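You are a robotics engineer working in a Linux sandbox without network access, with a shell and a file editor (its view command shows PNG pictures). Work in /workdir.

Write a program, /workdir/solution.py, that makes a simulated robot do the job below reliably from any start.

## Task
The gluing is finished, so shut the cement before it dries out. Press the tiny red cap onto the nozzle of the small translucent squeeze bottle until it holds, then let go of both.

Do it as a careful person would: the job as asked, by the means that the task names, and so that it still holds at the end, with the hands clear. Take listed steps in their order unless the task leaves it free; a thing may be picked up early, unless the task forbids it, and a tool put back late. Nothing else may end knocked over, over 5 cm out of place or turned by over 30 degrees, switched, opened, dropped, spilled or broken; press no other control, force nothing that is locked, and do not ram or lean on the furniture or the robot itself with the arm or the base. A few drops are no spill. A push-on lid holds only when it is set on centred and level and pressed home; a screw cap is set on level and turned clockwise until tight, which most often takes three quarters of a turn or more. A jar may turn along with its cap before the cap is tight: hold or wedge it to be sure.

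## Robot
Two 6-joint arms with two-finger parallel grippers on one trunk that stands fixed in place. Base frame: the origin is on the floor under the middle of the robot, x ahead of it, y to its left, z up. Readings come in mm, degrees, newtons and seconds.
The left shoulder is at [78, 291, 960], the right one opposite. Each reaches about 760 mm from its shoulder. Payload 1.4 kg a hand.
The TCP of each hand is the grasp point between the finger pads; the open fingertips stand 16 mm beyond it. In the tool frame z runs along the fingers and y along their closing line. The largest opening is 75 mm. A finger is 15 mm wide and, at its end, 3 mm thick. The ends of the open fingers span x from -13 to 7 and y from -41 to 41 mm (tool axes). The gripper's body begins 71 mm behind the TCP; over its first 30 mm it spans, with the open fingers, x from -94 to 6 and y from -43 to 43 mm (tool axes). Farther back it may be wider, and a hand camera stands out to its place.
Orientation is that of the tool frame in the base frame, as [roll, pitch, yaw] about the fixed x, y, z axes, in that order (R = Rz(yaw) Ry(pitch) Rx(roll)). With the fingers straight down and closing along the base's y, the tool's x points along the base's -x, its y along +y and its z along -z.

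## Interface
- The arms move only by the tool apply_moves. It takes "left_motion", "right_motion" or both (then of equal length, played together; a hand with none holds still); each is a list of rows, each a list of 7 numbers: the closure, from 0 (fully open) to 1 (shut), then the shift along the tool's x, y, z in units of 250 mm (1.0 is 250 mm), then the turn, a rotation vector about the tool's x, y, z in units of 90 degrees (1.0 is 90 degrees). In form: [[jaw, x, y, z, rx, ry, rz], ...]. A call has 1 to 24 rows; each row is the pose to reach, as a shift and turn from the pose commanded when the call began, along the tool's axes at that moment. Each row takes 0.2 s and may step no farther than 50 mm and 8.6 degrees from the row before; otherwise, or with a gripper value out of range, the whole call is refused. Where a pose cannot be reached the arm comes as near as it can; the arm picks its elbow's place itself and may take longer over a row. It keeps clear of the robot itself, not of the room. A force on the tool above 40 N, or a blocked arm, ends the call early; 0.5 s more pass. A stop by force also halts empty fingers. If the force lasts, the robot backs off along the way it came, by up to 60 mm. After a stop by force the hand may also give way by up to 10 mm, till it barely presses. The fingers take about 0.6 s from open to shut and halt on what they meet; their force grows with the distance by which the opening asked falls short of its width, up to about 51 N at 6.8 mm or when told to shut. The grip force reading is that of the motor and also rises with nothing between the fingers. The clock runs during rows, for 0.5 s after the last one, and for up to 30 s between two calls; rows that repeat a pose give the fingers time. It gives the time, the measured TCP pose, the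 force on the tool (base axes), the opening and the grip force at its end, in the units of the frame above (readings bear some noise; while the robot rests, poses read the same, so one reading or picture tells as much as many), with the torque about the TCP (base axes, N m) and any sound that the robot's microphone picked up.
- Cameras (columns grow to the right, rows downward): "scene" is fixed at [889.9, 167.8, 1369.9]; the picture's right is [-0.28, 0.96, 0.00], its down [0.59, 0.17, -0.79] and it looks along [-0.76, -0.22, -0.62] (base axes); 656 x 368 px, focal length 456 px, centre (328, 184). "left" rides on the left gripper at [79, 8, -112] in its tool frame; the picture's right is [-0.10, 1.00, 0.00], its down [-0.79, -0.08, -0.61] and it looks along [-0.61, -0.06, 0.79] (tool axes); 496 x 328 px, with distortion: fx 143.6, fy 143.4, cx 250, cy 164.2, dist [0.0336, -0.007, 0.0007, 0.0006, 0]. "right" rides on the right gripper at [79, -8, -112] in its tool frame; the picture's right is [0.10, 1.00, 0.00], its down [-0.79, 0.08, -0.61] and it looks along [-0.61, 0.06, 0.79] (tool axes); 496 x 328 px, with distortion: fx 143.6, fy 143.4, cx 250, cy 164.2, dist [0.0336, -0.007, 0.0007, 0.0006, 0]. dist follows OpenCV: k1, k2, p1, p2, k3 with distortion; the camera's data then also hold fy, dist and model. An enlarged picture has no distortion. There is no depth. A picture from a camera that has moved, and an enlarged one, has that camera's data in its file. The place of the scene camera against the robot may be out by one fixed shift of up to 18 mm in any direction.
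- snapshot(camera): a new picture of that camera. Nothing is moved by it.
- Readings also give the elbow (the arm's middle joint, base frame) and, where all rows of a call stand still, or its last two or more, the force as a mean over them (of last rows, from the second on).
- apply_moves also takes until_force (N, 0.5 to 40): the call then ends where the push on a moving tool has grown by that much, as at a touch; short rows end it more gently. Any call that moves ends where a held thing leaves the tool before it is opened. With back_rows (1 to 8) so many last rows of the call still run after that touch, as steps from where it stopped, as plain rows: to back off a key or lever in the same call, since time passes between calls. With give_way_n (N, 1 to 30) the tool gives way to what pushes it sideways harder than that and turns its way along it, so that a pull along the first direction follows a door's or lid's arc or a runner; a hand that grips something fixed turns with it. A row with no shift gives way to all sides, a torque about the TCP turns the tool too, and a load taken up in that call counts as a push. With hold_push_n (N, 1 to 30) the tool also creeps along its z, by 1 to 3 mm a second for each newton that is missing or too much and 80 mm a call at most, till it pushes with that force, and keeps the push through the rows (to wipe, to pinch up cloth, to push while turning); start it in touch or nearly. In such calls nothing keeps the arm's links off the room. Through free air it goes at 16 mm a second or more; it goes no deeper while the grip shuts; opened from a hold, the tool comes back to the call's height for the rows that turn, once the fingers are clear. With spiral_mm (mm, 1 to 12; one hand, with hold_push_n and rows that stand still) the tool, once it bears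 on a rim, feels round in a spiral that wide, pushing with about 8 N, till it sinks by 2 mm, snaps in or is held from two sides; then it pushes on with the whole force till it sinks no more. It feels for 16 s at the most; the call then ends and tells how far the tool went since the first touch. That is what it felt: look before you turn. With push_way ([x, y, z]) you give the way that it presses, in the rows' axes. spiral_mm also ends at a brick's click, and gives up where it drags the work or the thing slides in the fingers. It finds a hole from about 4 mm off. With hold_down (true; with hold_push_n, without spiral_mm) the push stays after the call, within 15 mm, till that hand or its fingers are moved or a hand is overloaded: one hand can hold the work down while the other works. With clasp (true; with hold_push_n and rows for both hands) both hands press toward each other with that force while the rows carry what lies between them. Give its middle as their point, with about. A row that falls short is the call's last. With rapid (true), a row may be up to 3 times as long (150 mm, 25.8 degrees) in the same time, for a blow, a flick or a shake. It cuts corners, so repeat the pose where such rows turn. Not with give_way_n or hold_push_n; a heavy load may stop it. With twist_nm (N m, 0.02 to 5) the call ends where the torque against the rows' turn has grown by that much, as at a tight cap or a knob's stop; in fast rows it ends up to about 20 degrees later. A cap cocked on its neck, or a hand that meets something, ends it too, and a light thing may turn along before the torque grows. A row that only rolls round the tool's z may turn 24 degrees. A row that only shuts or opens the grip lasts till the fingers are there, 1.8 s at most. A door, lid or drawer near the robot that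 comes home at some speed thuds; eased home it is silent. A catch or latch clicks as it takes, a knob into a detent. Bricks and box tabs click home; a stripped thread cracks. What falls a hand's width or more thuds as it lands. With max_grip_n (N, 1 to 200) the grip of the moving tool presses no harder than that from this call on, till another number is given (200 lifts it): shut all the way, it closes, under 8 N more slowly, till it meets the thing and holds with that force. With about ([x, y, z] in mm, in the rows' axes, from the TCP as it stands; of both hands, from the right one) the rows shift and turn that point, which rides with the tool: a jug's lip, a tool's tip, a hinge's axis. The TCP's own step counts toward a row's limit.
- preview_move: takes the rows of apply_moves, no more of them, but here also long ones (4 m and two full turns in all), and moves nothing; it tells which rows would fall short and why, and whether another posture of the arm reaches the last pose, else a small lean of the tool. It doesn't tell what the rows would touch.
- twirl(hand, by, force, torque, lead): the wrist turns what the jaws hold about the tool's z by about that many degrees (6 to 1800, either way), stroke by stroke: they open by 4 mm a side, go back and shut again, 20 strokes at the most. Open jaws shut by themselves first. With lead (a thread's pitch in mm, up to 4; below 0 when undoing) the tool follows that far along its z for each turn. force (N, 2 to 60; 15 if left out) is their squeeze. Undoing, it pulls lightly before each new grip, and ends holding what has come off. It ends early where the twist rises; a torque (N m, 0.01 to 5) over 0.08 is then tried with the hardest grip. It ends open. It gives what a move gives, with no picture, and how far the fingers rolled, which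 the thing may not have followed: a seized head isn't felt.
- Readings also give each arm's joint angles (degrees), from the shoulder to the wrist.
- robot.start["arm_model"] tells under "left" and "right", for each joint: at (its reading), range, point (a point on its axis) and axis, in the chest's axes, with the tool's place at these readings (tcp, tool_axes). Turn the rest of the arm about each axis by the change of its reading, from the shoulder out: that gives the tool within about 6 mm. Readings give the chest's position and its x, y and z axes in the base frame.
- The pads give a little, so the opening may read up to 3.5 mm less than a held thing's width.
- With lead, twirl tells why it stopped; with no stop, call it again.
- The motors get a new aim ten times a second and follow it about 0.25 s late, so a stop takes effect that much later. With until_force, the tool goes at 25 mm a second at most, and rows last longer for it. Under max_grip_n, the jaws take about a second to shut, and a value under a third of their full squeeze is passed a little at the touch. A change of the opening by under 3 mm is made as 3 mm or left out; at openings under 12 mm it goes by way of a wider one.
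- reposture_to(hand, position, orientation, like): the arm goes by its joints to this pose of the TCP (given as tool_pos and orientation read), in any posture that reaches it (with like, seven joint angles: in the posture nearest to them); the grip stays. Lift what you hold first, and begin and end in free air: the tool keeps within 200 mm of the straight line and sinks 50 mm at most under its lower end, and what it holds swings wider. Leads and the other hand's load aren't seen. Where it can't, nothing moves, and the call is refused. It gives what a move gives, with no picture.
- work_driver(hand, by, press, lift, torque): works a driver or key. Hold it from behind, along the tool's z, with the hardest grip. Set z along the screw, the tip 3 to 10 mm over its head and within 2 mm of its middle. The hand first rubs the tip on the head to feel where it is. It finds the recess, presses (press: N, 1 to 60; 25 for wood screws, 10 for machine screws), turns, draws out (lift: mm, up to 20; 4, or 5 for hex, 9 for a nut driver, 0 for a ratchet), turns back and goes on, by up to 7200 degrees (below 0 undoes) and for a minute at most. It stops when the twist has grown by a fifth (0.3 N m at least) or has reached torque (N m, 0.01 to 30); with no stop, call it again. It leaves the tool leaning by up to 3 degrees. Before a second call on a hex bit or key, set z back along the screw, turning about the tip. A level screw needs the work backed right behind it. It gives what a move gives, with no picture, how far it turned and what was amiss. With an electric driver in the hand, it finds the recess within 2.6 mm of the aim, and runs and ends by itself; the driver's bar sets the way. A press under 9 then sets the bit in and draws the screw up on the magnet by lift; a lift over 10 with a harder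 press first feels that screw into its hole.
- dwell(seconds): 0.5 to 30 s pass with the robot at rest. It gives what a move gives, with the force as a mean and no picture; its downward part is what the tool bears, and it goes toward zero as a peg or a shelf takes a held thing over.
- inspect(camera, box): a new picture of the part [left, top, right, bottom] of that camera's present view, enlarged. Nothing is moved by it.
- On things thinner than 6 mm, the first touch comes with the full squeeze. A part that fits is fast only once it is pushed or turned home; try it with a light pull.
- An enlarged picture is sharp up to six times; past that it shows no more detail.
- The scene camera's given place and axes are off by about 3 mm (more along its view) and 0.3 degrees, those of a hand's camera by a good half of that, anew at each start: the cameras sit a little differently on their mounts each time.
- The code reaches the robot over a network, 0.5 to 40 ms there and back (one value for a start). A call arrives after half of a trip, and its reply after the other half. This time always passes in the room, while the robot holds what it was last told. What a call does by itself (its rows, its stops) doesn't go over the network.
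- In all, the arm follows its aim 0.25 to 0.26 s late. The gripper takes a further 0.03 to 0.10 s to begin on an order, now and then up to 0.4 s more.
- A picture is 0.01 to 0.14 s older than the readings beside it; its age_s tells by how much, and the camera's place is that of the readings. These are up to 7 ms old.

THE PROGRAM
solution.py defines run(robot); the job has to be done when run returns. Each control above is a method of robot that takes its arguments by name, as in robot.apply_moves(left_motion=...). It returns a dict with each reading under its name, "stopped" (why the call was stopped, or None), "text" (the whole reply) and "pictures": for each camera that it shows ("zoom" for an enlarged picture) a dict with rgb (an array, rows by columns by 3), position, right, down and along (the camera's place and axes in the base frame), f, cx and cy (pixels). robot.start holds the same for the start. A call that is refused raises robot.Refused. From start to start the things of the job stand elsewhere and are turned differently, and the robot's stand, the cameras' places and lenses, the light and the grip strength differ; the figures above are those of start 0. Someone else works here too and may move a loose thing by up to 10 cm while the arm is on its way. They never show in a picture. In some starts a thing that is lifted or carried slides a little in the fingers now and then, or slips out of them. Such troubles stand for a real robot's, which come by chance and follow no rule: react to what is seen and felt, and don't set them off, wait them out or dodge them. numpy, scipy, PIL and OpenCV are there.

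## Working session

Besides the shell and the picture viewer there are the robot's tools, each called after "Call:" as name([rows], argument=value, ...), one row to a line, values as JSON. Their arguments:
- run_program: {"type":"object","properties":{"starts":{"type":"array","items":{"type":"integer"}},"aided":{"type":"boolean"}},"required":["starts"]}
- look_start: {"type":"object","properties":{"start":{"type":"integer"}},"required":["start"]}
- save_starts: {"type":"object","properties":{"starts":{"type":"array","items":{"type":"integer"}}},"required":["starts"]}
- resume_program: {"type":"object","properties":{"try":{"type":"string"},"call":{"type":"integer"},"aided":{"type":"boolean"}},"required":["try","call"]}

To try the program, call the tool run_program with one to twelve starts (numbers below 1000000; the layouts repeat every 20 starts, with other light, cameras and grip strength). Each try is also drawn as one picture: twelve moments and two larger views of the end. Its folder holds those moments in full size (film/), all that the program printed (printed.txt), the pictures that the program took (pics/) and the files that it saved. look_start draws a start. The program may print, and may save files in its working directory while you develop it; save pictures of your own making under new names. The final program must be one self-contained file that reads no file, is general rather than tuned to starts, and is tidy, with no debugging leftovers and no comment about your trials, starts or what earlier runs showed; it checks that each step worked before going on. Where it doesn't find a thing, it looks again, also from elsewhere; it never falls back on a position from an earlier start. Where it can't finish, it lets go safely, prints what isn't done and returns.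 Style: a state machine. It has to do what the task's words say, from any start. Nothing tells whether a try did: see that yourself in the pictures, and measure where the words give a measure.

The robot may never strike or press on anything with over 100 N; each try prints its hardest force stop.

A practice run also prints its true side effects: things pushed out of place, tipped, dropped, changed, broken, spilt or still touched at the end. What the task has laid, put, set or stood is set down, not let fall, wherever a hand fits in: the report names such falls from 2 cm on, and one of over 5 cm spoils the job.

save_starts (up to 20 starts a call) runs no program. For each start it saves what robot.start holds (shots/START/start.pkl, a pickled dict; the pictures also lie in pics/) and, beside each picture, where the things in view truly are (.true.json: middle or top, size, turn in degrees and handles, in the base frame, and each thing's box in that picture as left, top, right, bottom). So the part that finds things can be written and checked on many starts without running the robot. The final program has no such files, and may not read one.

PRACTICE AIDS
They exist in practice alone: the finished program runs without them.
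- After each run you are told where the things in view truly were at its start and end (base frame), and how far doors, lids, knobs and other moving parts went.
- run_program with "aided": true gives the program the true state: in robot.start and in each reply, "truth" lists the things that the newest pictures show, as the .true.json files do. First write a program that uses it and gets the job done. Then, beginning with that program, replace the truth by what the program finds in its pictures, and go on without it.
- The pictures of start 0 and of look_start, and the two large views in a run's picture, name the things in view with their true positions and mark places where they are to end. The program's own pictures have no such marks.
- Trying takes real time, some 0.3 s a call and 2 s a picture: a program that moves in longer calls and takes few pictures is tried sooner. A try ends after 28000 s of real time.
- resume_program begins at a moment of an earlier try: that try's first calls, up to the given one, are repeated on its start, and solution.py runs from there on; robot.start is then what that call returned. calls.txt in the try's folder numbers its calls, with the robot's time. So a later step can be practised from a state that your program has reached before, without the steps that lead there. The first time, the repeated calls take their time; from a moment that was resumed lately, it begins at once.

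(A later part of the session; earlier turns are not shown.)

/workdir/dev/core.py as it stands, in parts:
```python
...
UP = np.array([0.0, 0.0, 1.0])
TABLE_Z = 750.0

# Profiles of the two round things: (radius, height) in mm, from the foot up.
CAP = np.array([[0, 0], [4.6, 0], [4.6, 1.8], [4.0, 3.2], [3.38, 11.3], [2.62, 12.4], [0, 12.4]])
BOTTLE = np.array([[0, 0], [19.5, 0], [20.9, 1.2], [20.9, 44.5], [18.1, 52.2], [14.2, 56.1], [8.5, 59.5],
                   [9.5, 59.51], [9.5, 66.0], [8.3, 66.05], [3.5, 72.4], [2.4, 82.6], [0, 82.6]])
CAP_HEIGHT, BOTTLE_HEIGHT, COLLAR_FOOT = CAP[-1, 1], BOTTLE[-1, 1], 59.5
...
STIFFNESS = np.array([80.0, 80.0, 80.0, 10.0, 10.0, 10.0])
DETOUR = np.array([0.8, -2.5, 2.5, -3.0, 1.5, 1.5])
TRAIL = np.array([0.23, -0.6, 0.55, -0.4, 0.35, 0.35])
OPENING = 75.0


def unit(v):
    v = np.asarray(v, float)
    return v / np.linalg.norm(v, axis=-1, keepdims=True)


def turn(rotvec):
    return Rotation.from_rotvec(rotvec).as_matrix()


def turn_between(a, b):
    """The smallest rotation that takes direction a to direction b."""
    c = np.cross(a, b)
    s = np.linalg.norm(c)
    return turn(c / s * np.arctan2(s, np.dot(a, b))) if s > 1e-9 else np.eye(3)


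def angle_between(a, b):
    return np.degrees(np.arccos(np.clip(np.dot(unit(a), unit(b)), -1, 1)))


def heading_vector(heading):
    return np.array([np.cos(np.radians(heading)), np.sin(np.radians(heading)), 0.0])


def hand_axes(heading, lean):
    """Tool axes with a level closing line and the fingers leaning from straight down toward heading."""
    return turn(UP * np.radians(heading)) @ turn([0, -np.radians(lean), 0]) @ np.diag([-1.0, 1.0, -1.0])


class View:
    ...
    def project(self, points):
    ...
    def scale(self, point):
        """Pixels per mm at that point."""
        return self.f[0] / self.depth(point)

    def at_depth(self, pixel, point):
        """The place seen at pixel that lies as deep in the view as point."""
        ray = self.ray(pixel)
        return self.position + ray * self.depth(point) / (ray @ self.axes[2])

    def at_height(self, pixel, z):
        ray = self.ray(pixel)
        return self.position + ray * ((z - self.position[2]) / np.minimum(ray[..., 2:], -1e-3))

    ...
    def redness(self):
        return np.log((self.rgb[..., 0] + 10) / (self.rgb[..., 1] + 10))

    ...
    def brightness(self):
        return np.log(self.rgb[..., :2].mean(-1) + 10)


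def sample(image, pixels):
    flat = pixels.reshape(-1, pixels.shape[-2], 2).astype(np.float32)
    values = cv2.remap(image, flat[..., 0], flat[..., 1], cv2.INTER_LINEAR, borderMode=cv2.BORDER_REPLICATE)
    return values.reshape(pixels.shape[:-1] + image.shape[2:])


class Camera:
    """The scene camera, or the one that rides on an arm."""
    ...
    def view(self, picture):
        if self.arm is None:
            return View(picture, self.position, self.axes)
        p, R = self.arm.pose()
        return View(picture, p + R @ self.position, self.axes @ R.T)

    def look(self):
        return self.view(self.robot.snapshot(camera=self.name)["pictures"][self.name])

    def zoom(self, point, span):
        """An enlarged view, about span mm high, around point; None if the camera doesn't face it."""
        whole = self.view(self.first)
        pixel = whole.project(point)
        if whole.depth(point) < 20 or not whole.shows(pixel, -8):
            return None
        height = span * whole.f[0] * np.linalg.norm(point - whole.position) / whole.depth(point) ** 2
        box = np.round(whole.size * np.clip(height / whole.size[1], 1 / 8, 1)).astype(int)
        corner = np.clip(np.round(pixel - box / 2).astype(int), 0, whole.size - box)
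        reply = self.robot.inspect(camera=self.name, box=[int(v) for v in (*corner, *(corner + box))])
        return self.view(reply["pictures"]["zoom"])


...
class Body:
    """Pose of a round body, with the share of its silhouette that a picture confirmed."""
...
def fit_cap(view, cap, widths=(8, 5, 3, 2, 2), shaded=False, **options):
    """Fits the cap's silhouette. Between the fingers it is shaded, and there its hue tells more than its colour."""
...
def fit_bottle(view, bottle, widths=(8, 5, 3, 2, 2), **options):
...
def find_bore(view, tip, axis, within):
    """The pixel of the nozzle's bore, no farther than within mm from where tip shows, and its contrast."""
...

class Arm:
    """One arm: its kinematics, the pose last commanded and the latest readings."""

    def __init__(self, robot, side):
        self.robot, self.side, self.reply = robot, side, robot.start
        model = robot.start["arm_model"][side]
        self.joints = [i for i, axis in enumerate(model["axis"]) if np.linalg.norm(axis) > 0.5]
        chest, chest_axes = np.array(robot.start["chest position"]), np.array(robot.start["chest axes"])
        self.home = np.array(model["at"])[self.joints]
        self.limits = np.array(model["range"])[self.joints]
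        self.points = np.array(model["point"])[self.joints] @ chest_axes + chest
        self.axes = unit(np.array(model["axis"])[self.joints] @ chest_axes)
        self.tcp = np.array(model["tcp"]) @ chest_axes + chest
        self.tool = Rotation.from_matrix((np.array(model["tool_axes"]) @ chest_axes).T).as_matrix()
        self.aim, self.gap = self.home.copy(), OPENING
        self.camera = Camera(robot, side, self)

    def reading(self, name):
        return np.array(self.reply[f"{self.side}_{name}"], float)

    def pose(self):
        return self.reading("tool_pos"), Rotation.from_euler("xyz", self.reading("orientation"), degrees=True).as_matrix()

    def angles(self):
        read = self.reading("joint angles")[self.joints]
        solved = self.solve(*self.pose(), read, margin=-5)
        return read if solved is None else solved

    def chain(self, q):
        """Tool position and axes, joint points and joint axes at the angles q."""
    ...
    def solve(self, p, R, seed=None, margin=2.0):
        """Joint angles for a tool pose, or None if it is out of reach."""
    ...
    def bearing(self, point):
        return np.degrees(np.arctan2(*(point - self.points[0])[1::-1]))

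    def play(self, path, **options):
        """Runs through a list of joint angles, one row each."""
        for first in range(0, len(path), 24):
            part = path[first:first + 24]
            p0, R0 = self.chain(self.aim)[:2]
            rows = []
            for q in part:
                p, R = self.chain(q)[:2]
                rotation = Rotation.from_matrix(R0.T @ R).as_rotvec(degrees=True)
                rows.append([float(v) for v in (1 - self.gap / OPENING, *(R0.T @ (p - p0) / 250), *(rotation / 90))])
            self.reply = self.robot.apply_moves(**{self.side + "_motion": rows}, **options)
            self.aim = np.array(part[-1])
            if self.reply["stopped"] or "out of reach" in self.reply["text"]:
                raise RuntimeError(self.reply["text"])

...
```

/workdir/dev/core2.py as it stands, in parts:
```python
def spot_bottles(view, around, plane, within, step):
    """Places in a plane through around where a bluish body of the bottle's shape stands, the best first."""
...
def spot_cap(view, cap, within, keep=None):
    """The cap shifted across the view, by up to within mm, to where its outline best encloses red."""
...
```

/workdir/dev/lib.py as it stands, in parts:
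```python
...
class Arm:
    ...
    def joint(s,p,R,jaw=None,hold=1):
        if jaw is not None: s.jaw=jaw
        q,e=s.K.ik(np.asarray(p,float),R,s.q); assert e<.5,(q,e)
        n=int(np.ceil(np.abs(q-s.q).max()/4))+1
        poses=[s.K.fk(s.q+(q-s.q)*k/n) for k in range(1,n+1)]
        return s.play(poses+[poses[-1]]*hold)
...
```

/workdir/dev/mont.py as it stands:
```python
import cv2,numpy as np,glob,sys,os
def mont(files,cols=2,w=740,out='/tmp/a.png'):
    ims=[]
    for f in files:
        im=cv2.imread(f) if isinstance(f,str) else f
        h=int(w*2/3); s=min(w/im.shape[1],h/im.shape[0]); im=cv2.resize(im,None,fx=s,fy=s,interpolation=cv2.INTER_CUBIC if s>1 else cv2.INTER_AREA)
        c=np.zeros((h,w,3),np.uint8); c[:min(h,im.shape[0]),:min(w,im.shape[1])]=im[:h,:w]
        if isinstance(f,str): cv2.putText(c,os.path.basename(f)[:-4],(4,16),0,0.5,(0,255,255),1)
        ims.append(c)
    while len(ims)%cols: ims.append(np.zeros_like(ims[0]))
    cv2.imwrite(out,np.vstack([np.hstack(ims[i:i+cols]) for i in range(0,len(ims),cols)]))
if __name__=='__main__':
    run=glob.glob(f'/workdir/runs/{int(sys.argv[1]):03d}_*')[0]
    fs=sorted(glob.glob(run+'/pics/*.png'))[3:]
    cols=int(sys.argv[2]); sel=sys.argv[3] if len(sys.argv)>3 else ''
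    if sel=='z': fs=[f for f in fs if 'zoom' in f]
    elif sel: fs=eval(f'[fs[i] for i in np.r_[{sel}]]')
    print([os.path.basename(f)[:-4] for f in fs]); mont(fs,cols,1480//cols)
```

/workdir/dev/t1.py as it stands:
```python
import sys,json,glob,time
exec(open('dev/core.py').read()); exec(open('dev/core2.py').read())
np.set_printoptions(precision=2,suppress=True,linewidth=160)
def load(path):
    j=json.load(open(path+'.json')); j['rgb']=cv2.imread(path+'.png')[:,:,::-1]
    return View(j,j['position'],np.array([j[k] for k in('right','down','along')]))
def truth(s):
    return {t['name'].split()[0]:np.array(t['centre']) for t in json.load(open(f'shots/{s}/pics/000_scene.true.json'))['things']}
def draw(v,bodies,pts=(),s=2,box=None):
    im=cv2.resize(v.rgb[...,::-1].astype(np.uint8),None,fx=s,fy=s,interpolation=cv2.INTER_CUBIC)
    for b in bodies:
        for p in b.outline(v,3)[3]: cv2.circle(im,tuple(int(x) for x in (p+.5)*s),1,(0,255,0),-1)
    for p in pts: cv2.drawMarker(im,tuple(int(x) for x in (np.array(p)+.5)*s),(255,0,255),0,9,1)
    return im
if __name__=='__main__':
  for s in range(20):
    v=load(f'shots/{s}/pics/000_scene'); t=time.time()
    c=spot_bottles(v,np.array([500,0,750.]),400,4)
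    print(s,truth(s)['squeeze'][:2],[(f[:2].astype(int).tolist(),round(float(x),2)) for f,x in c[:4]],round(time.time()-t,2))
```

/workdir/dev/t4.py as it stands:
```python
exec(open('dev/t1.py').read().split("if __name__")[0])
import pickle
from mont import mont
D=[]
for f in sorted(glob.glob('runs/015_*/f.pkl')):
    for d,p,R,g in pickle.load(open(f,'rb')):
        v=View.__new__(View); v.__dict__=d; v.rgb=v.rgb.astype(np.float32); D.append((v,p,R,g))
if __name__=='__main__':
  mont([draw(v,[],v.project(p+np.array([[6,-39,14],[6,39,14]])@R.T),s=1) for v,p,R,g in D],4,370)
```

View /tmp/a.png

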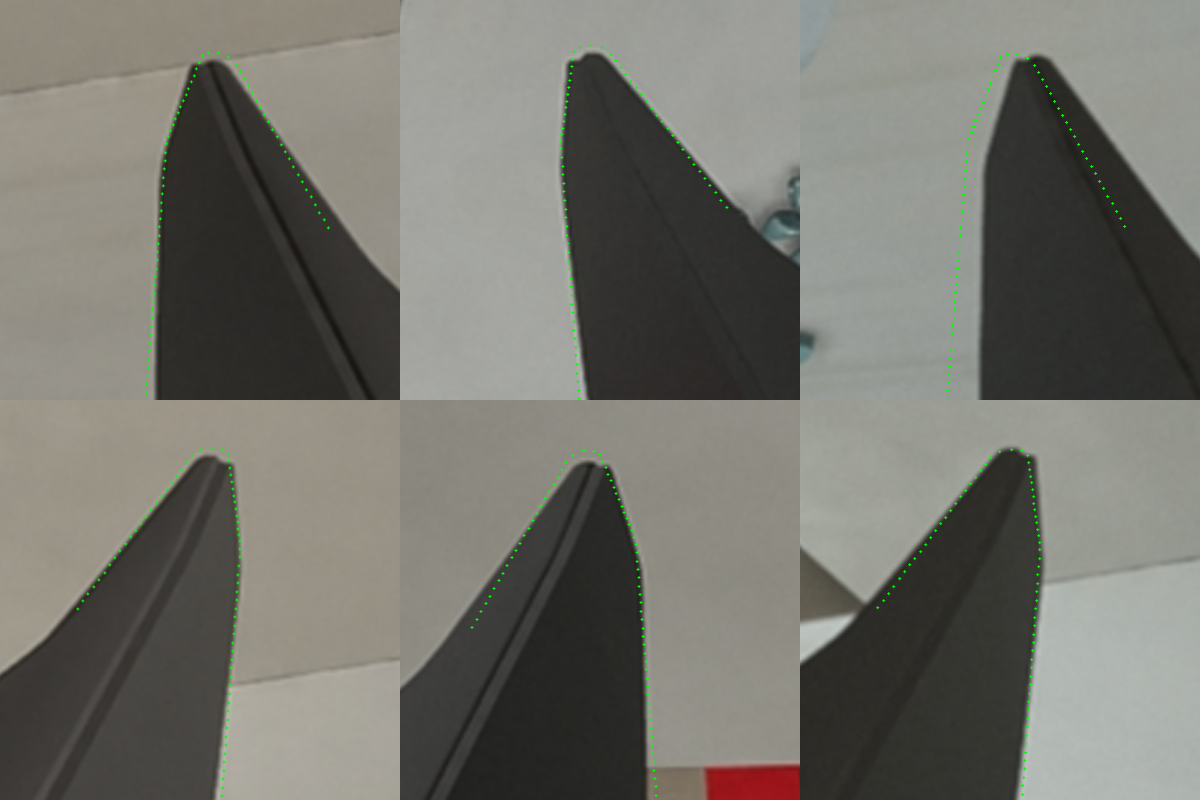

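```bash
cd /workdir; cat >> dev/core2.py <<'EOF'


def spot_fingers(view, p, R):
    """How far the open fingertips truly show from where they should, in the tool's axes; None if unclear."""
    bright = cv2.GaussianBlur(view.brightness(), (0, 0), 0.8)
    share = np.linspace(0.05, 0.95, 10)[:, None, None]
    edge = (FINGER[:-1] + share * np.diff(FINGER, axis=0)).transpose(1, 0, 2)
    ticks = np.arange(-7, 7, 0.15) * view.scale(p)
    shifts = np.stack(np.meshgrid(ticks, ticks), -1).reshape(-1, 1, 2)
    rows, moved = [], []
    for mirror in (1, -1):
        pixels = view.project(p + (edge * [1, mirror, 1]) @ R.T)
        across = np.repeat(unit((pixels[:, -1] - pixels[:, 0]) @ [[0, mirror], [-mirror, 0]]), len(share), axis=0)
        inner, outer = (sample(bright, pixels.reshape(-1, 2) + shifts + s * across) for s in (-1.2, 1.2))
        score = np.tanh((outer - inner) / 0.6).mean(1)
        if score.max() < 0.2:
            return None
        tip = p + R @ (CORNER + [0, mirror * OPENING / 2, 0])
        rows.append((view.project(tip + R.T) - view.project(tip)).T)
        moved.append(np.average(shifts[:, 0], axis=0, weights=np.maximum(score - 0.85 * score.max(), 0)))
    offset, misfit = np.linalg.lstsq(np.vstack(rows), np.concatenate(moved), rcond=None)[:2]
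    return offset if misfit[0] < view.scale(p) ** 2 and np.linalg.norm(offset) < 8 else None
EOF
cat > dev/t5.py <<'EOF'
exec(open('dev/t4.py').read().split("if __name__=='__main__':\n  mont")[0])
FINGER=np.array(eval(sys.argv[1]),float); CORNER=np.array([6.5,0,14])
ims=[];offs=[];res=[]
for i,(v,p,R,g) in enumerate(D):
    t=time.time(); off=spot_fingers(v,p,R); print(off,round(time.time()-t,2))
    if off is None: continue
    offs.append(off*[1,1-2*(i%2),1])
    P=(FINGER[:-1]+np.linspace(.05,.95,10)[:,None,None]*np.diff(FINGER,axis=0)).transpose(1,0,2)
    im=draw(v,[],s=3)
    for m in (1,-1):
        px=v.project(p+(P*[1,m,1]+off)@R.T); nr=np.repeat(unit((px[:,-1]-px[:,0])@[[0,m],[-m,0]]),10,axis=0); px=px.reshape(-1,2)
        st=np.arange(-7,7.1,.25); gr=gaussian_filter1d(sample(v.rgb.mean(-1),px[:,None]+st[None,:,None]*nr[:,None]),4,axis=1,order=1)[:,12:-12]
        res.append(st[12:-12][gr.argmax(1)]/v.scale(p))
        for q in px: cv2.circle(im,tuple(int(x) for x in (q+.5)*3),1,(0,255,0),-1)
        if i in(2,7,8): ims.append(cv2.getRectSubPix(im,(400,400),tuple(map(float,px.mean(0)*3))))
print('mean',np.mean(offs,0),np.std(offs,0)); print(np.median(res,0).reshape(-1,10))
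if len(ims)==6: cv2.imwrite('/tmp/a.png',np.vstack([np.hstack(ims[0::2]),np.hstack(ims[1::2])]))
EOF
python3 dev/t5.py "[[0,47.1,0],[6.5,40.0,13.7],[6.6,37.2,14],[-3.2,37.5,16.4],[-22,37.8,1]]"
```

```text
[-0.31  1.2  -0.72] 0.04
[ 1.57 -0.47 -1.56] 0.03
[ 2.94  1.25 -1.15] 0.03
[-2.4  -0.67 -0.84] 0.03
[-2.4  -0.9  -1.32] 0.03
[ 1.5  -1.26 -1.44] 0.03
[-1.56  0.08 -1.53] 0.03
[ 1.35 -0.12 -1.86] 0.03
[ 4.52 -1.33 -0.93] 0.03
[-2.04  0.07  1.24] 0.03
[ 0.94  1.72 -2.13] 0.03
[ 1.85  1.57 -3.06] 0.03
mean [ 0.5   0.24 -1.27] [2.14 1.02 0.97]
[[ 0.75  0.4   0.35  0.29  0.2   0.12  0.09  0.   -0.06 -0.14]
 [-0.12  0.03  0.14  0.23  0.23  0.17  0.06 -0.17 -0.29 -0.32]
 [ 0.06  0.17  0.17  0.12  0.06  0.06  0.    0.   -0.06 -0.12]
 [ 0.12  0.23  0.17  0.14  0.06  0.   -0.06 -0.12 -0.2  -0.35]]
```

```bash
cd /workdir
python3 - <<'EOF'
s=open('dev/core.py').read(); c2=open('dev/core2.py').read()
s=s.replace('''OPENING = 75.0
''','''
# The hand in the tool's axes: the outline of an open finger, the fingertip's leading corner, and
# balls (x, y, z, radius) that cover the nearly shut fingers, the body, the camera's strut and the camera.
OPENING = 75.0
FINGER = np.array([[0, 48.0, 0], [6.5, 40.2, 13.7], [6.6, 37.5, 14], [-3.2, 37.65, 16.4], [-22, 38.45, 1]])
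CORNER = np.array([6.5, 0, 14])
HAND = np.array([[x, side * y, z, radius] for side in (1, -1) for x, y, z, radius in (
    (1, 13, 9, 7), (-6, 15, -4, 13), (-12, 20, -24, 19), (-20, 24, -48, 27), (-18, 28, -85, 28), (-68, 28, -85, 30),
    (-44, 0, -130, 36), (5, 4, -122, 12), (30, 4, -122, 12), (55, 4, -122, 12), (88, 8, -120, 22))])
''')
s=s.replace("class Arm:",c2.strip()+"\n\n\nclass Arm:")
a=s.index("    def play(self")
s=s[:a]+'''    def balls(self, q):
        """Centres and radii of balls that cover the arm and its hand at the angles q."""
        p, R, points, _ = self.chain(q)
        links = np.vstack([np.linspace(a, b, 6) for a, b in zip(points[1:-1], points[2:])])
        return np.vstack([links, p + HAND[:, :3] @ R.T]), np.r_[np.full(len(links), 45.0), HAND[:, 3]]

    def play(self, path, **options):
        """Runs through a list of joint angles, one row each."""
        for first in range(0, len(path), 24):
            part = path[first:first + 24]
            p0, R0 = self.chain(self.aim)[:2]
            rows = []
            for q in part:
                p, R = self.chain(q)[:2]
                rotation = Rotation.from_matrix(R0.T @ R).as_rotvec(degrees=True)
                rows.append([float(v) for v in (1 - self.gap / OPENING, *(R0.T @ (p - p0) / 250), *(rotation / 90))])
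            self.reply = self.robot.apply_moves(**{self.side + "_motion": rows}, **options)
            self.aim = np.array(part[-1])
            self.heard += [line for line in self.reply["text"].splitlines() if line.startswith("heard")]
            log(st(self), snd(self.reply), self.reply["stopped"] or "")  #D
            if self.reply["stopped"] or "out of reach" in self.reply["text"]:
                self.aim, self.astray = self.angles(), True
                raise Setback(f"the {self.side} arm stopped short")

    def ramp(self, start, end, pace=1.0):
        """Joint angles in even steps from start to end, each within a row's limits."""
        n = 1
        while True:
            path = [start + (end - start) * k / n for k in range(n + 1)]
            poses = [self.chain(q)[:2] for q in path]
            worst = max(max(np.linalg.norm(b[0] - a[0]) / 40, Rotation.from_matrix(a[1].T @ b[1]).magnitude() / 0.13)
                        for a, b in zip(poses, poses[1:])) / pace
            if worst <= 1:
                return path[1:]
            n = max(n + 1, int(n * worst))

    def need(self, p, R, seed=None):
        q = self.solve(p, R, seed)
        if q is None:
            raise Setback(f"a pose is out of the {self.side} arm's reach")
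        return q

    def move(self, q, pace=1.0):
        self.play(self.ramp(self.aim, q, pace) + [q])

    def glide(self, p, R, pace=0.5):
        """Moves the tool along a straight line."""
        p0, R0 = self.chain(self.aim)[:2]
        spin, path = Rotation.from_matrix(R @ R0.T).as_rotvec(), [self.aim]
        for share in np.linspace(0, 1, 2 + int(np.linalg.norm(p - p0) / (35 * pace)))[1:]:
            path += self.ramp(path[-1], self.need(p0 + share * (p - p0), turn(share * spin) @ R0, path[-1]), pace)
        self.play(path[1:] + path[-1:])

    def rise(self, z):
        """Lifts the tool to that height, drawing it in where the arm is too short to go straight up."""
        p, R = self.chain(self.aim)[:2]
        inward = -heading_vector(self.bearing(p))
        goals = (p + (z - p[2]) * (UP + slant * inward) for slant in (0, 0.1, 0.2, 0.35, 0.5))
        if p[2] < z - 1:
            self.glide(next((goal for goal in goals if self.reaches(goal, R) is not None), p + (z - p[2]) * UP), R)

    def reaches(self, p, R):
        """Joint angles for a pose that leaves every joint some play, else None."""
        seed = np.array([self.bearing(p), 55, 60, 40, 90, 0])
        q = self.solve(p, R, seed, margin=5.0)
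        return q if q is not None and q[2] > LEAST_BEND else None

    def settle(self, p, R):
        """Comes to rest at a pose with every joint arriving from the same side, which makes friction repeatable."""
        q = self.need(p, R)
        aim = q - TRAIL
        self.play(self.ramp(self.aim, aim + DETOUR, 0.4) + [aim + DETOUR * k for k in (1, 0.7, 0.4, 0.15, 0, 0)] + [q, q])

    def grip(self, gap, force=200):
        self.gap = gap
        self.play([self.aim] * 2, max_grip_n=force)
'''
s=s.replace("self.aim, self.gap = self.home.copy(), OPENING","self.aim, self.gap, self.heard, self.astray = self.home.copy(), OPENING, [], False")
s=s.replace("TRAIL = np.array([0.23, -0.6, 0.55, -0.4, 0.35, 0.35])\n","TRAIL = np.array([0.23, -0.6, 0.55, -0.4, 0.35, 0.35])\nLEAST_BEND = 27.0\n")
s=s.replace("def unit(v):",'''class Setback(Exception):
    """A step didn't work out."""


def unit(v):''')
open('dev/core.py','w').write(s)
EOF
cat > dev/dbg2.py <<'EOF'
import pickle, time
np.set_printoptions(precision=2, suppress=True, linewidth=200, legacy='1.25')
LOG=open('log.txt','w')
def log(*a): print(*[round(float(x),2) if isinstance(x,(float,np.floating)) else x for x in a],file=LOG,flush=True)
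def tr(r):
    return ' '.join(f"{t['name'][:3]}{t['centre']}t{t['tilt']}" for t in r.get('truth',[]) if 'cement' in t['name'] and 'dish' not in t['name'])
def st(a): return f"  > {a.side} t={a.reply['time']} p={a.reading('tool_pos')} F={a.reading('contact_force')} gap={a.reading('finger_gap')} gf={a.reading('gripper_force')} {tr(a.reply)}"
def snd(r):
    return [l for l in r['text'].split('\n') if not l.startswith(('left','right','chest','time','truth'))] or ''
def bd(b): return 'None' if b is None else f"{b.foot} tilt{np.degrees(np.arcsin(b.axis[:2]))} m={b.match:.2f}"
VIEWS=[]
def keepview(v):
    d=dict(v.__dict__); d.pop('rgb'); VIEWS.append(d); pickle.dump(VIEWS,open('views.pkl','wb')); log('    pic',len(VIEWS)-1); return v
EOF
cat > dev/job.py <<'EOF'
def red_patches(view, place):
    """Middles of the red patches that have about the cap's size; place tells where a pixel's thing is."""
    red = (cv2.GaussianBlur(view.redness(), (0, 0), 0.7) > 0.45).astype(np.uint8)
    _, _, stats, centres = cv2.connectedComponentsWithStats(red)
    middles = [place(centre) for centre in centres[1:]]
    return [p for p, area in zip(middles, stats[1:, 4]) if 12 < area / view.scale(p) ** 2 < 260]


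def measure_cap(camera, guess, within):
    """The cap that stands within so many mm of guess, from an enlarged picture; None if there is none."""
    view = camera.zoom(guess.middle, 2 * within + 20)
    if view is None:
        return None
    middles = red_patches(view, lambda pixel: view.at_depth(pixel, guess.middle))
    for middle in sorted(middles, key=lambda p: np.linalg.norm(p - guess.middle))[:3]:
        cap = fit_cap(view, guess.moved(middle - guess.middle), range_sd=20, tilt_sd=0.07)
        log("   cap", camera.name, bd(cap))  #D
        if cap.match > 0.65 and abs(view.depth(cap.middle) / view.depth(middle) - 1) < 0.2:
            return cap
    return None


def measure_bottle(camera, guess, within):
    """The bottle within so many mm of guess, from an enlarged picture; None if there is none."""
    view = camera.zoom(guess.middle + 4 * UP, 2 * within + 90)
    if view is None:
        return None
    sight = unit(guess.middle - view.position)
    across = unit(np.cross(sight, UP))
    for foot, score in spot_bottles(view, guess.foot, np.array([across, np.cross(across, sight)]), within, 1.5)[:2]:
        bottle = fit_bottle(view, Body(BOTTLE, foot, guess.axis), (10, 8, 5, 3, 2, 2), range_sd=15)
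        bore, contrast = find_bore(view, bottle.top, bottle.axis, 3)
        log("   bottle", camera.name, score, bd(bottle), contrast, (bore - view.project(bottle.top)) / view.scale(bottle.top))  #D
        if bottle.match > 0.6 and angle_between(bottle.axis, UP) < 12:
            return fit_bottle(view, bottle, (3, 2, 2), pin=bore) if contrast > 0.1 else bottle
    return None


def on_table(body, eye=None):
    """The body stood upright on the table: straight below where it was seen, or along the sight from eye."""
    foot = body.foot if eye is None else eye + (body.foot - eye) * (TABLE_Z - eye[2]) / (body.foot[2] - eye[2])
    return Body(body.profile, [foot[0], foot[1], TABLE_Z], UP, body.match)


def room_from_bottle(bottle, centres, radii):
    """The least distance between some balls and the bottle."""
    off = centres - bottle.foot
    r, z = np.hypot(off[:, 0], off[:, 1]), off[:, 2]
    return min((np.hypot(np.maximum(r - radius, 0), np.maximum(z - height, 0)) - radii).min()
               for radius, height in ((21, 54), (10, 70), (4, BOTTLE_HEIGHT)))


def grasp_point(cap, R):
    """Where the TCP has to be for the fingertips to take the cap just above its flare."""
    return cap.foot + 3.6 * cap.axis - 0.7 * unit(R[:, 2] * [1, 1, 0]) - R @ CORNER


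class Job:
    """The states of the job. Each does one step, checks it and returns the next state."""

    def __init__(self, robot):
        self.robot = robot
        self.scene = Camera(robot, "scene")
        self.arms = [Arm(robot, "right"), Arm(robot, "left")]
        self.worker, self.watcher = self.arms
        self.cap = self.bottle = self.held = None
        self.calibrated = set()

    def park(self, arm):
        arm.rise(TRAVEL_Z)
        arm.move(arm.need(arm.points[0] + [200, 0, 80], hand_axes(0, 0)))

    def search(self, camera):
        """Looks over the whole table with one camera for whatever is still missing."""
        view = camera.look()
        eye = view.position if camera is self.scene else None
        if self.bottle is None:
            for foot, _ in spot_bottles(view, WORK_AREA, np.eye(3)[:2], 350, 4)[:3]:
                bottle = measure_bottle(camera, Body(BOTTLE, foot), 25)
                if bottle:
                    self.bottle = on_table(bottle, eye)
                    break
        if self.cap is None:
            middles = red_patches(view, lambda pixel: view.at_height(pixel, TABLE_Z + 6))
            middles = [p for p in middles if abs(p - WORK_AREA).max() < 350]
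            for middle in sorted(middles, key=lambda p: np.linalg.norm(p - WORK_AREA))[:5]:
                cap = measure_cap(camera, Body(CAP, middle - 6 * UP), 15)
                if cap:
                    self.cap = on_table(cap, eye)
                    break

    def survey(self):
        self.search(self.scene)
        for arm in self.arms:
            if self.cap and self.bottle:
                break
            self.park(self.arms[arm is self.arms[0]])
            for shift in ((80, -50), (-80, 50), (100, 100), (0, -150)):
                self.overlook(arm, WORK_AREA + [*shift, 0])
                self.search(arm.camera)
                if self.cap and self.bottle:
                    break
        log("survey", bd(self.cap), bd(self.bottle))  #D
        return self.plan if self.cap and self.bottle else None

    def overlook(self, arm, point):
        """Turns the hand's camera on a point of the table from some way off."""
        heading = arm.bearing(point)
        arm.rise(TRAVEL_Z)
        arm.move(arm.need(point - 170 * heading_vector(heading) + 160 * UP, hand_axes(heading, 20)))

    def plan(self):
        options = [(abs(lean - 34) / 5 + abs(swing) / 10 + 2 * index, index, lean, swing)
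                   for index in (0, 1) for lean in (22, 28, 34, 38, 42, 46, 49, 52) for swing in range(-60, 61, 10)]
        best = None
        for cost, index, lean, swing in sorted(options):
            arm = self.arms[index]
            heading = arm.bearing(self.cap.foot) + swing
            R, R_nozzle = hand_axes(heading, lean), hand_axes(arm.bearing(self.bottle.foot), lean)
            p = grasp_point(self.cap, R)
            sight = np.linspace(p + R @ arm.camera.position, self.cap.middle, 12)
            room = min(room_from_bottle(self.bottle, p + HAND[:, :3] @ R.T, HAND[:, 3]),
                       room_from_bottle(self.bottle, sight, 2))
            cost += max(25 - room, 0) / 3
            if room < 8 or (best and cost >= best[0]):
                continue
            spare = [8 * heading_vector(arm.bearing(thing.foot)) for thing in (self.cap, self.bottle)]
            if (arm.reaches(p + spare[0] + 30 * UP, R) is not None
                    and arm.reaches(self.bottle.top + spare[1] + 40 * UP, R_nozzle) is not None):
                best = cost, index, heading, lean, swing, room
        log("plan", best)  #D
        if best is None:
            return None
        _, index, self.heading, self.lean = best[:4]
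        self.worker, self.watcher = self.arms[index], self.arms[1 - index]
        return self.approach

    def approach(self):
        arm = self.worker
        self.watcher.gap, arm.gap = 0, OPENING
        self.park(self.watcher)
        self.overlook(arm, self.cap.foot)
        if arm.side not in self.calibrated:
            p, R = arm.pose()
            offset = spot_fingers(arm.camera.zoom(p + R @ CORNER, 75), p, R)
            log("fingers", offset)  #D
            if offset is not None:
                arm.camera.position = arm.camera.position - offset
                self.calibrated.add(arm.side)
        arm.gap = 24
        R = hand_axes(self.heading, self.lean)
        p = grasp_point(self.cap, R)
        arm.move(arm.need(p + (TRAVEL_Z - p[2]) * (UP - 0.3 * heading_vector(arm.bearing(p))), R))
        cap = measure_cap(arm.camera, self.cap, 50)
        if cap is None:
            self.cap = None
            return self.survey
        self.cap = Body(CAP, cap.foot)
        return self.grasp

    def grasp(self):
        arm, cap = self.worker, self.cap
        R = hand_axes(self.heading, self.lean)
        arm.glide(grasp_point(cap, R) + 40 * UP, R)
        cap = measure_cap(arm.camera, cap, 20)
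        if cap is None:
            return self.lose_cap()
        R = turn_between(R[:, 1], unit(R[:, 1] - cap.axis * (cap.axis @ R[:, 1]))) @ R
        sag = np.zeros(3)
        for height in (16, 0, 0, 0, 0):
            aim = grasp_point(cap, R) + height * cap.axis + sag
            arm.settle(aim, R)
            cap = measure_cap(arm.camera, cap, 12)
            if cap is None:
                return self.lose_cap()
            p, R_now = arm.pose()
            sag = aim - p - (R_now - R) @ CORNER
            error = (grasp_point(cap, R_now) - p) @ np.c_[heading_vector(self.heading), R_now[:, 1], UP]
            log("grasp", height, error, sag)  #D
            if (abs(error) < [1.8, 0.9, 1.0]).all():
                break
        self.held = cap.moved(-R_now.T @ p, R_now.T)
        arm.grip(0, GRIP_FORCE)
        arm.rise(p[2] + 25)
        return self.carry if self.check_hold() else self.lose_cap()

    def lose_cap(self):
        self.cap = self.held = None
        self.worker.rise(TRAVEL_Z)
        return self.survey

    def check_hold(self, view=None):
        """Measures how the cap sits in the fingers; False if it isn't there."""
        p, R = self.worker.pose()
        cap = self.held.moved(p, R)
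        view = view or self.worker.camera.zoom(cap.middle, 45)
        cap = fit_cap(view, spot_cap(view, cap, 5), (6, 4, 3, 2, 2), shaded=True, tilt_sd=0.07, range_sd=0.3)
        held = cap.moved(-R.T @ p, R.T)
        log("hold", held.foot, held.foot - self.held.foot, angle_between(held.axis, self.held.axis), bd(cap))  #D
        if cap.match < 0.45 or self.worker.reading("finger_gap") < 4:
            return False
        self.held = held
        return True

    def capping_pose(self, bottle, height):
        """The hand's pose that holds the cap in line with the bottle, its mouth that high over the nozzle."""
        R = hand_axes(self.worker.bearing(self.bottle.foot), self.lean)
        R = turn_between(R @ self.held.axis, bottle.axis) @ R
        heading = np.degrees(np.arctan2(R[1, 2], R[0, 2]))
        R = turn(bottle.axis * np.radians(self.worker.bearing(self.bottle.foot) - heading)) @ R
        for extra in range(9):
            leaning = turn(-R[:, 1] * np.radians(extra)) @ R
            p = bottle.top + height * bottle.axis - leaning @ self.held.foot
            if self.worker.reaches(p, leaning) is not None:
                log("capping pose extra", extra, np.degrees(np.arccos(-leaning[2, 2])))  #D
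                return p, leaning
        raise Setback("the nozzle is out of reach")

    def carry(self):
        arm = self.worker
        arm.rise(TRAVEL_Z)
        p, R = self.capping_pose(self.bottle, 20)
        arm.move(arm.need(p + (TRAVEL_Z - p[2]) * (UP - 0.5 * heading_vector(arm.bearing(p))), R), 0.6)
        if not self.check_hold():
            return self.lose_cap()
        self.seen = measure_bottle(arm.camera, self.bottle, 45)
        if self.seen is None:
            return None
        arm.glide(*self.capping_pose(self.seen, 28))
        self.seen = measure_bottle(arm.camera, self.seen, 20)
        self.bottle = on_table(self.seen)
        return self.watch

    def viewpoints(self):
        """Joint angles from which the other hand's camera sees the nozzle from the side, the best first."""
        arm, sign = self.watcher, 1 if self.watcher.side == "left" else -1
        worker = self.worker.balls(self.worker.aim)
        for elevation, stereo in ((17, 85), (17, 70), (17, 100), (24, 85), (17, 56), (24, 70), (24, 100), (24, 56)):
            azimuth = self.worker.bearing(self.bottle.foot) + 180 - sign * stereo
            eye = self.bottle.top + 215 * unit(heading_vector(azimuth) + np.tan(np.radians(elevation)) * UP)
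            for askew, lean in ((38, 32), (38, 45), (28, 58), (50, 32), (-38, 32), (-38, 45)):
                R = hand_axes(azimuth + 180 + sign * askew, lean)
                q = arm.reaches(eye - R @ arm.camera.position, R)
                if q is None:
                    continue
                ways = [arm.balls(step) for step in arm.ramp(arm.aim, q)]
                apart = min((np.linalg.norm(c[:, None] - worker[0], axis=-1) - r[:, None] - worker[1]).min() for c, r in ways)
                room = min(room_from_bottle(self.bottle, *way) for way in ways)
                log("viewpoint", elevation, stereo, askew, lean, apart, room, q)  #D
                if apart > 35 and room > 35:
                    yield q
                    break

    def watch(self):
        for q in self.viewpoints():
            self.watcher.move(q)
            self.watched = measure_bottle(self.watcher.camera, self.bottle, 35)
            if self.watched:
                view = self.watcher.camera.last
                behind = self.watched.top + np.array([[x, 0, z] for x in range(-9, 10, 2) for z in range(-2, 16, 2)]) \
                    @ np.array([unit(np.cross(UP, self.watched.top - view.position)), UP, UP])
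                red = np.mean(sample(view.redness(), view.project(behind)) > 0.45)
                log("red behind", red)  #D
                if red < 0.03:
                    return self.align
        return None

    def offset(self, height):
        """From the nozzle's tip to the cap's mouth, as both cameras see it; None if either doesn't."""
        rows, values = [], []
        for arm, bottle in ((self.worker, self.seen), (self.watcher, self.watched)):
            view = arm.camera.zoom(bottle.top + 4 * UP, 45)
            bore, contrast = find_bore(view, bottle.top, bottle.axis, 3)
            tip = view.at_depth(bore, bottle.top)
            if arm is self.worker:
                if not self.check_hold(view):
                    return None
                cap = self.held.moved(*arm.pose())
            else:
                def flare(points, heights):
                    return heights < 7
                cap = spot_cap(view, Body(CAP, tip + height * bottle.axis, bottle.axis), 8, flare)
                cap = fit_cap(view, cap, (2, 2), tilt_sd=0.03, range_sd=0.1, keep=flare)
            level = turn_between(bottle.axis, UP)
            sight = level @ unit(cap.foot - view.position)
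            apart = level @ (view.at_depth(view.project(cap.foot), tip) - tip)
            across = unit(np.cross(UP, sight))
            ways = np.array([across, 0.3 * np.cross(sight, across)])
            log("   offset", arm.side, contrast, tip - bottle.top, bd(cap), ways @ apart / [1, .3])  #D
            rows.append(ways)
            values.append(ways @ apart)
        return np.linalg.lstsq(np.vstack(rows), np.concatenate(values), rcond=None)[0]

    def align(self):
        arm = self.worker
        height = 14
        p, R = self.capping_pose(self.seen, height)
        for attempt in range(10):
            arm.settle(p, R)
            if attempt == 0:
                self.seen = measure_bottle(arm.camera, self.seen, 15)
            offset = self.offset(height)
            if offset is None:
                return self.lose_cap()
            way = self.descent()
            error = offset + (offset[2] + 1) * way / -way[2] + UP
            self.height = offset[2]
            log("align", offset, error, angle_between(self.held.moved(*arm.pose()).axis, self.seen.axis))  #D
            if attempt and np.linalg.norm(error) < 0.45 + 0.03 * attempt and 3 < offset[2] < 9:
                return self.insert
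            gain = 1 if attempt < 2 or np.linalg.norm(error) > 1.2 else 0.6
            height = HOVER
            p = p + gain * (way / way[2] * (HOVER + 1) - UP - offset)
        return None

    def levers(self):
        """How the cap's mouth moves (mm) for a degree of each joint."""
        p, R, points, axes = self.worker.chain(self.worker.angles())
        return np.radians(np.cross(axes, p + R @ self.held.foot - points))

    def descent(self):
        return self.levers()[1]

    def insert(self):
        arm = self.worker
        start, rest = arm.pose()[0], arm.aim
        travel = 1.2 + (self.height + SEAT_DEPTH) / -self.descent()[2] + arm.angles()[1] - rest[1]
        arm.play([rest + np.eye(6)[1] * step for step in np.linspace(0.3, travel, 16)] + [rest + np.eye(6)[1] * travel] * 2)
        depth = start[2] - arm.pose()[0][2] - self.height
        log("insert", travel, arm.pose()[0] - start, depth)  #D
        self.watcher.camera.zoom(self.watched.top, 45)  #D
        if depth > 2:
            return self.press
        arm.rise(start[2] + 10)
        return self.align

    def press(self):
        arm = self.worker
        rest, start = arm.aim, arm.pose()[0]
        give = np.degrees(np.degrees(self.levers()) @ -UP / 1000 / STIFFNESS)
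        arm.heard.clear()
        force = 0
        while force < 28 and not any("snap" in sound for sound in arm.heard):
            arm.play([rest + give * (force + step) for step in (0.6, 1.2, 1.8, 2.4, 3, 3, 3)])
            force += 3
            log("press", force, arm.pose()[0] - start)  #D
        snapped = any("snap" in sound for sound in arm.heard)
        self.watcher.camera.zoom(self.watched.top, 45)  #D
        arm.play([rest + give * force * share for share in np.linspace(0.85, 0, 7)] + [rest])
        print("snapped", snapped, force)  #D
        return self.release if snapped else None

    def release(self):
        arm = self.worker
        arm.play([arm.angles()] * 2)
        arm.grip(26)
        arm.rise(arm.pose()[0][2] + 35)
        self.watcher.camera.zoom(self.watched.top, 45)  #D
        arm.camera.zoom(self.seen.top, 45)  #D
        self.held = None
        self.park(self.watcher)
        self.park(arm)
        return None


def run(robot):
    job = Job(robot)
    state = job.survey
    for _ in range(14):
        log("STATE", state.__name__)  #D
        print(state.__name__, end=" ")  #D
        state = state()
        if state is None:
            break
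EOF
python3 - <<'EOF'
s=open('dev/core.py').read()
s=s.replace("TABLE_Z = 750.0\n","TABLE_Z = 750.0\nTRAVEL_Z = TABLE_Z + 140\nWORK_AREA = np.array([500.0, 0.0, TABLE_Z])\nGRIP_FORCE, HOVER, SEAT_DEPTH = 25.0, 6.0, 4.8\n")
s=s.replace('''        return self.view(self.robot.snapshot(camera=self.name)["pictures"][self.name])''','''        self.last = self.view(self.robot.snapshot(camera=self.name)["pictures"][self.name])
        keepview(self.last)  #D
        return self.last''')
s=s.replace('''        return self.view(reply["pictures"]["zoom"])''','''        self.last = self.view(reply["pictures"]["zoom"])
        keepview(self.last)  #D
        return self.last''')
open('dev/core.py','w').write(s)
EOF
cat > dev/build.py <<'EOF'
import sys
final='final' in sys.argv
core=open('/workdir/dev/core.py').read(); job=open('/workdir/dev/job.py').read()
extra=''.join(open(f'/workdir/dev/{a}.py').read() for a in sys.argv[1:] if a!='final')
if final: s=''.join(l for l in (core.rstrip()+'\n\n\n'+job).splitlines(True) if not l.rstrip().endswith('#D'))
else: s=core+'\n'+open('/workdir/dev/dbg2.py').read()+'\n'+job+'\n'+extra
compile(s,'s','exec'); open('/workdir/solution.py','w').write(s); print(s.count('\n'),'lines')
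EOF
python3 dev/build.py
```

```text
901 lines
```

Call:
run_program(starts=[0,2], aided=true)

```text
start 0: the program ran to its end; ended at 61 s after 58 calls; force stops 0; side effects: none; picture: runs/016_start0/film.png
truly, at the start (base frame, mm): squeeze bottle of plastic cement middle [337.0, 43.0, 791.0], turned 175.0 degrees; square yellow-rimmed tray middle [469.0, 346.0, 760.0], turned -42.0 degrees; red cap of the cement bottle middle [573.0, -49.0, 756.0], turned -45.0 degrees
truly, at the end (base frame, mm): squeeze bottle of plastic cement middle [338.0, 44.0, 791.0], turned 175.0 degrees; red cap of the cement bottle middle [338.0, 44.0, 834.0], turned -13.0 degrees; square yellow-rimmed tray middle [469.0, 346.0, 760.0], turned -42.0 degrees
survey plan approach grasp carry watch align insert press snapped True 6
release

start 2: the program ran to its end; ended at 52 s after 51 calls; force stops 0; side effects: none; picture: runs/016_start2/film.png
truly, at the start (base frame, mm): squeeze bottle of plastic cement middle [475.0, 2.0, 791.0], turned -86.0 degrees; square yellow-rimmed tray middle [469.0, 346.0, 760.0], turned -42.0 degrees
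truly, at the end (base frame, mm): squeeze bottle of plastic cement middle [477.0, 3.0, 791.0], turned -86.0 degrees; square yellow-rimmed tray middle [469.0, 346.0, 760.0], turned -42.0 degrees; red cap of the cement bottle middle [477.0, 3.0, 834.0], turned -32.0 degrees
truly, parts that move: thumb key of the lighter slides from 0 (shut) to 5 (open) mm: -0 at the start, -0 to -0 on the way, -0 at the end
survey plan approach grasp carry watch align insert press snapped True 6
release
```

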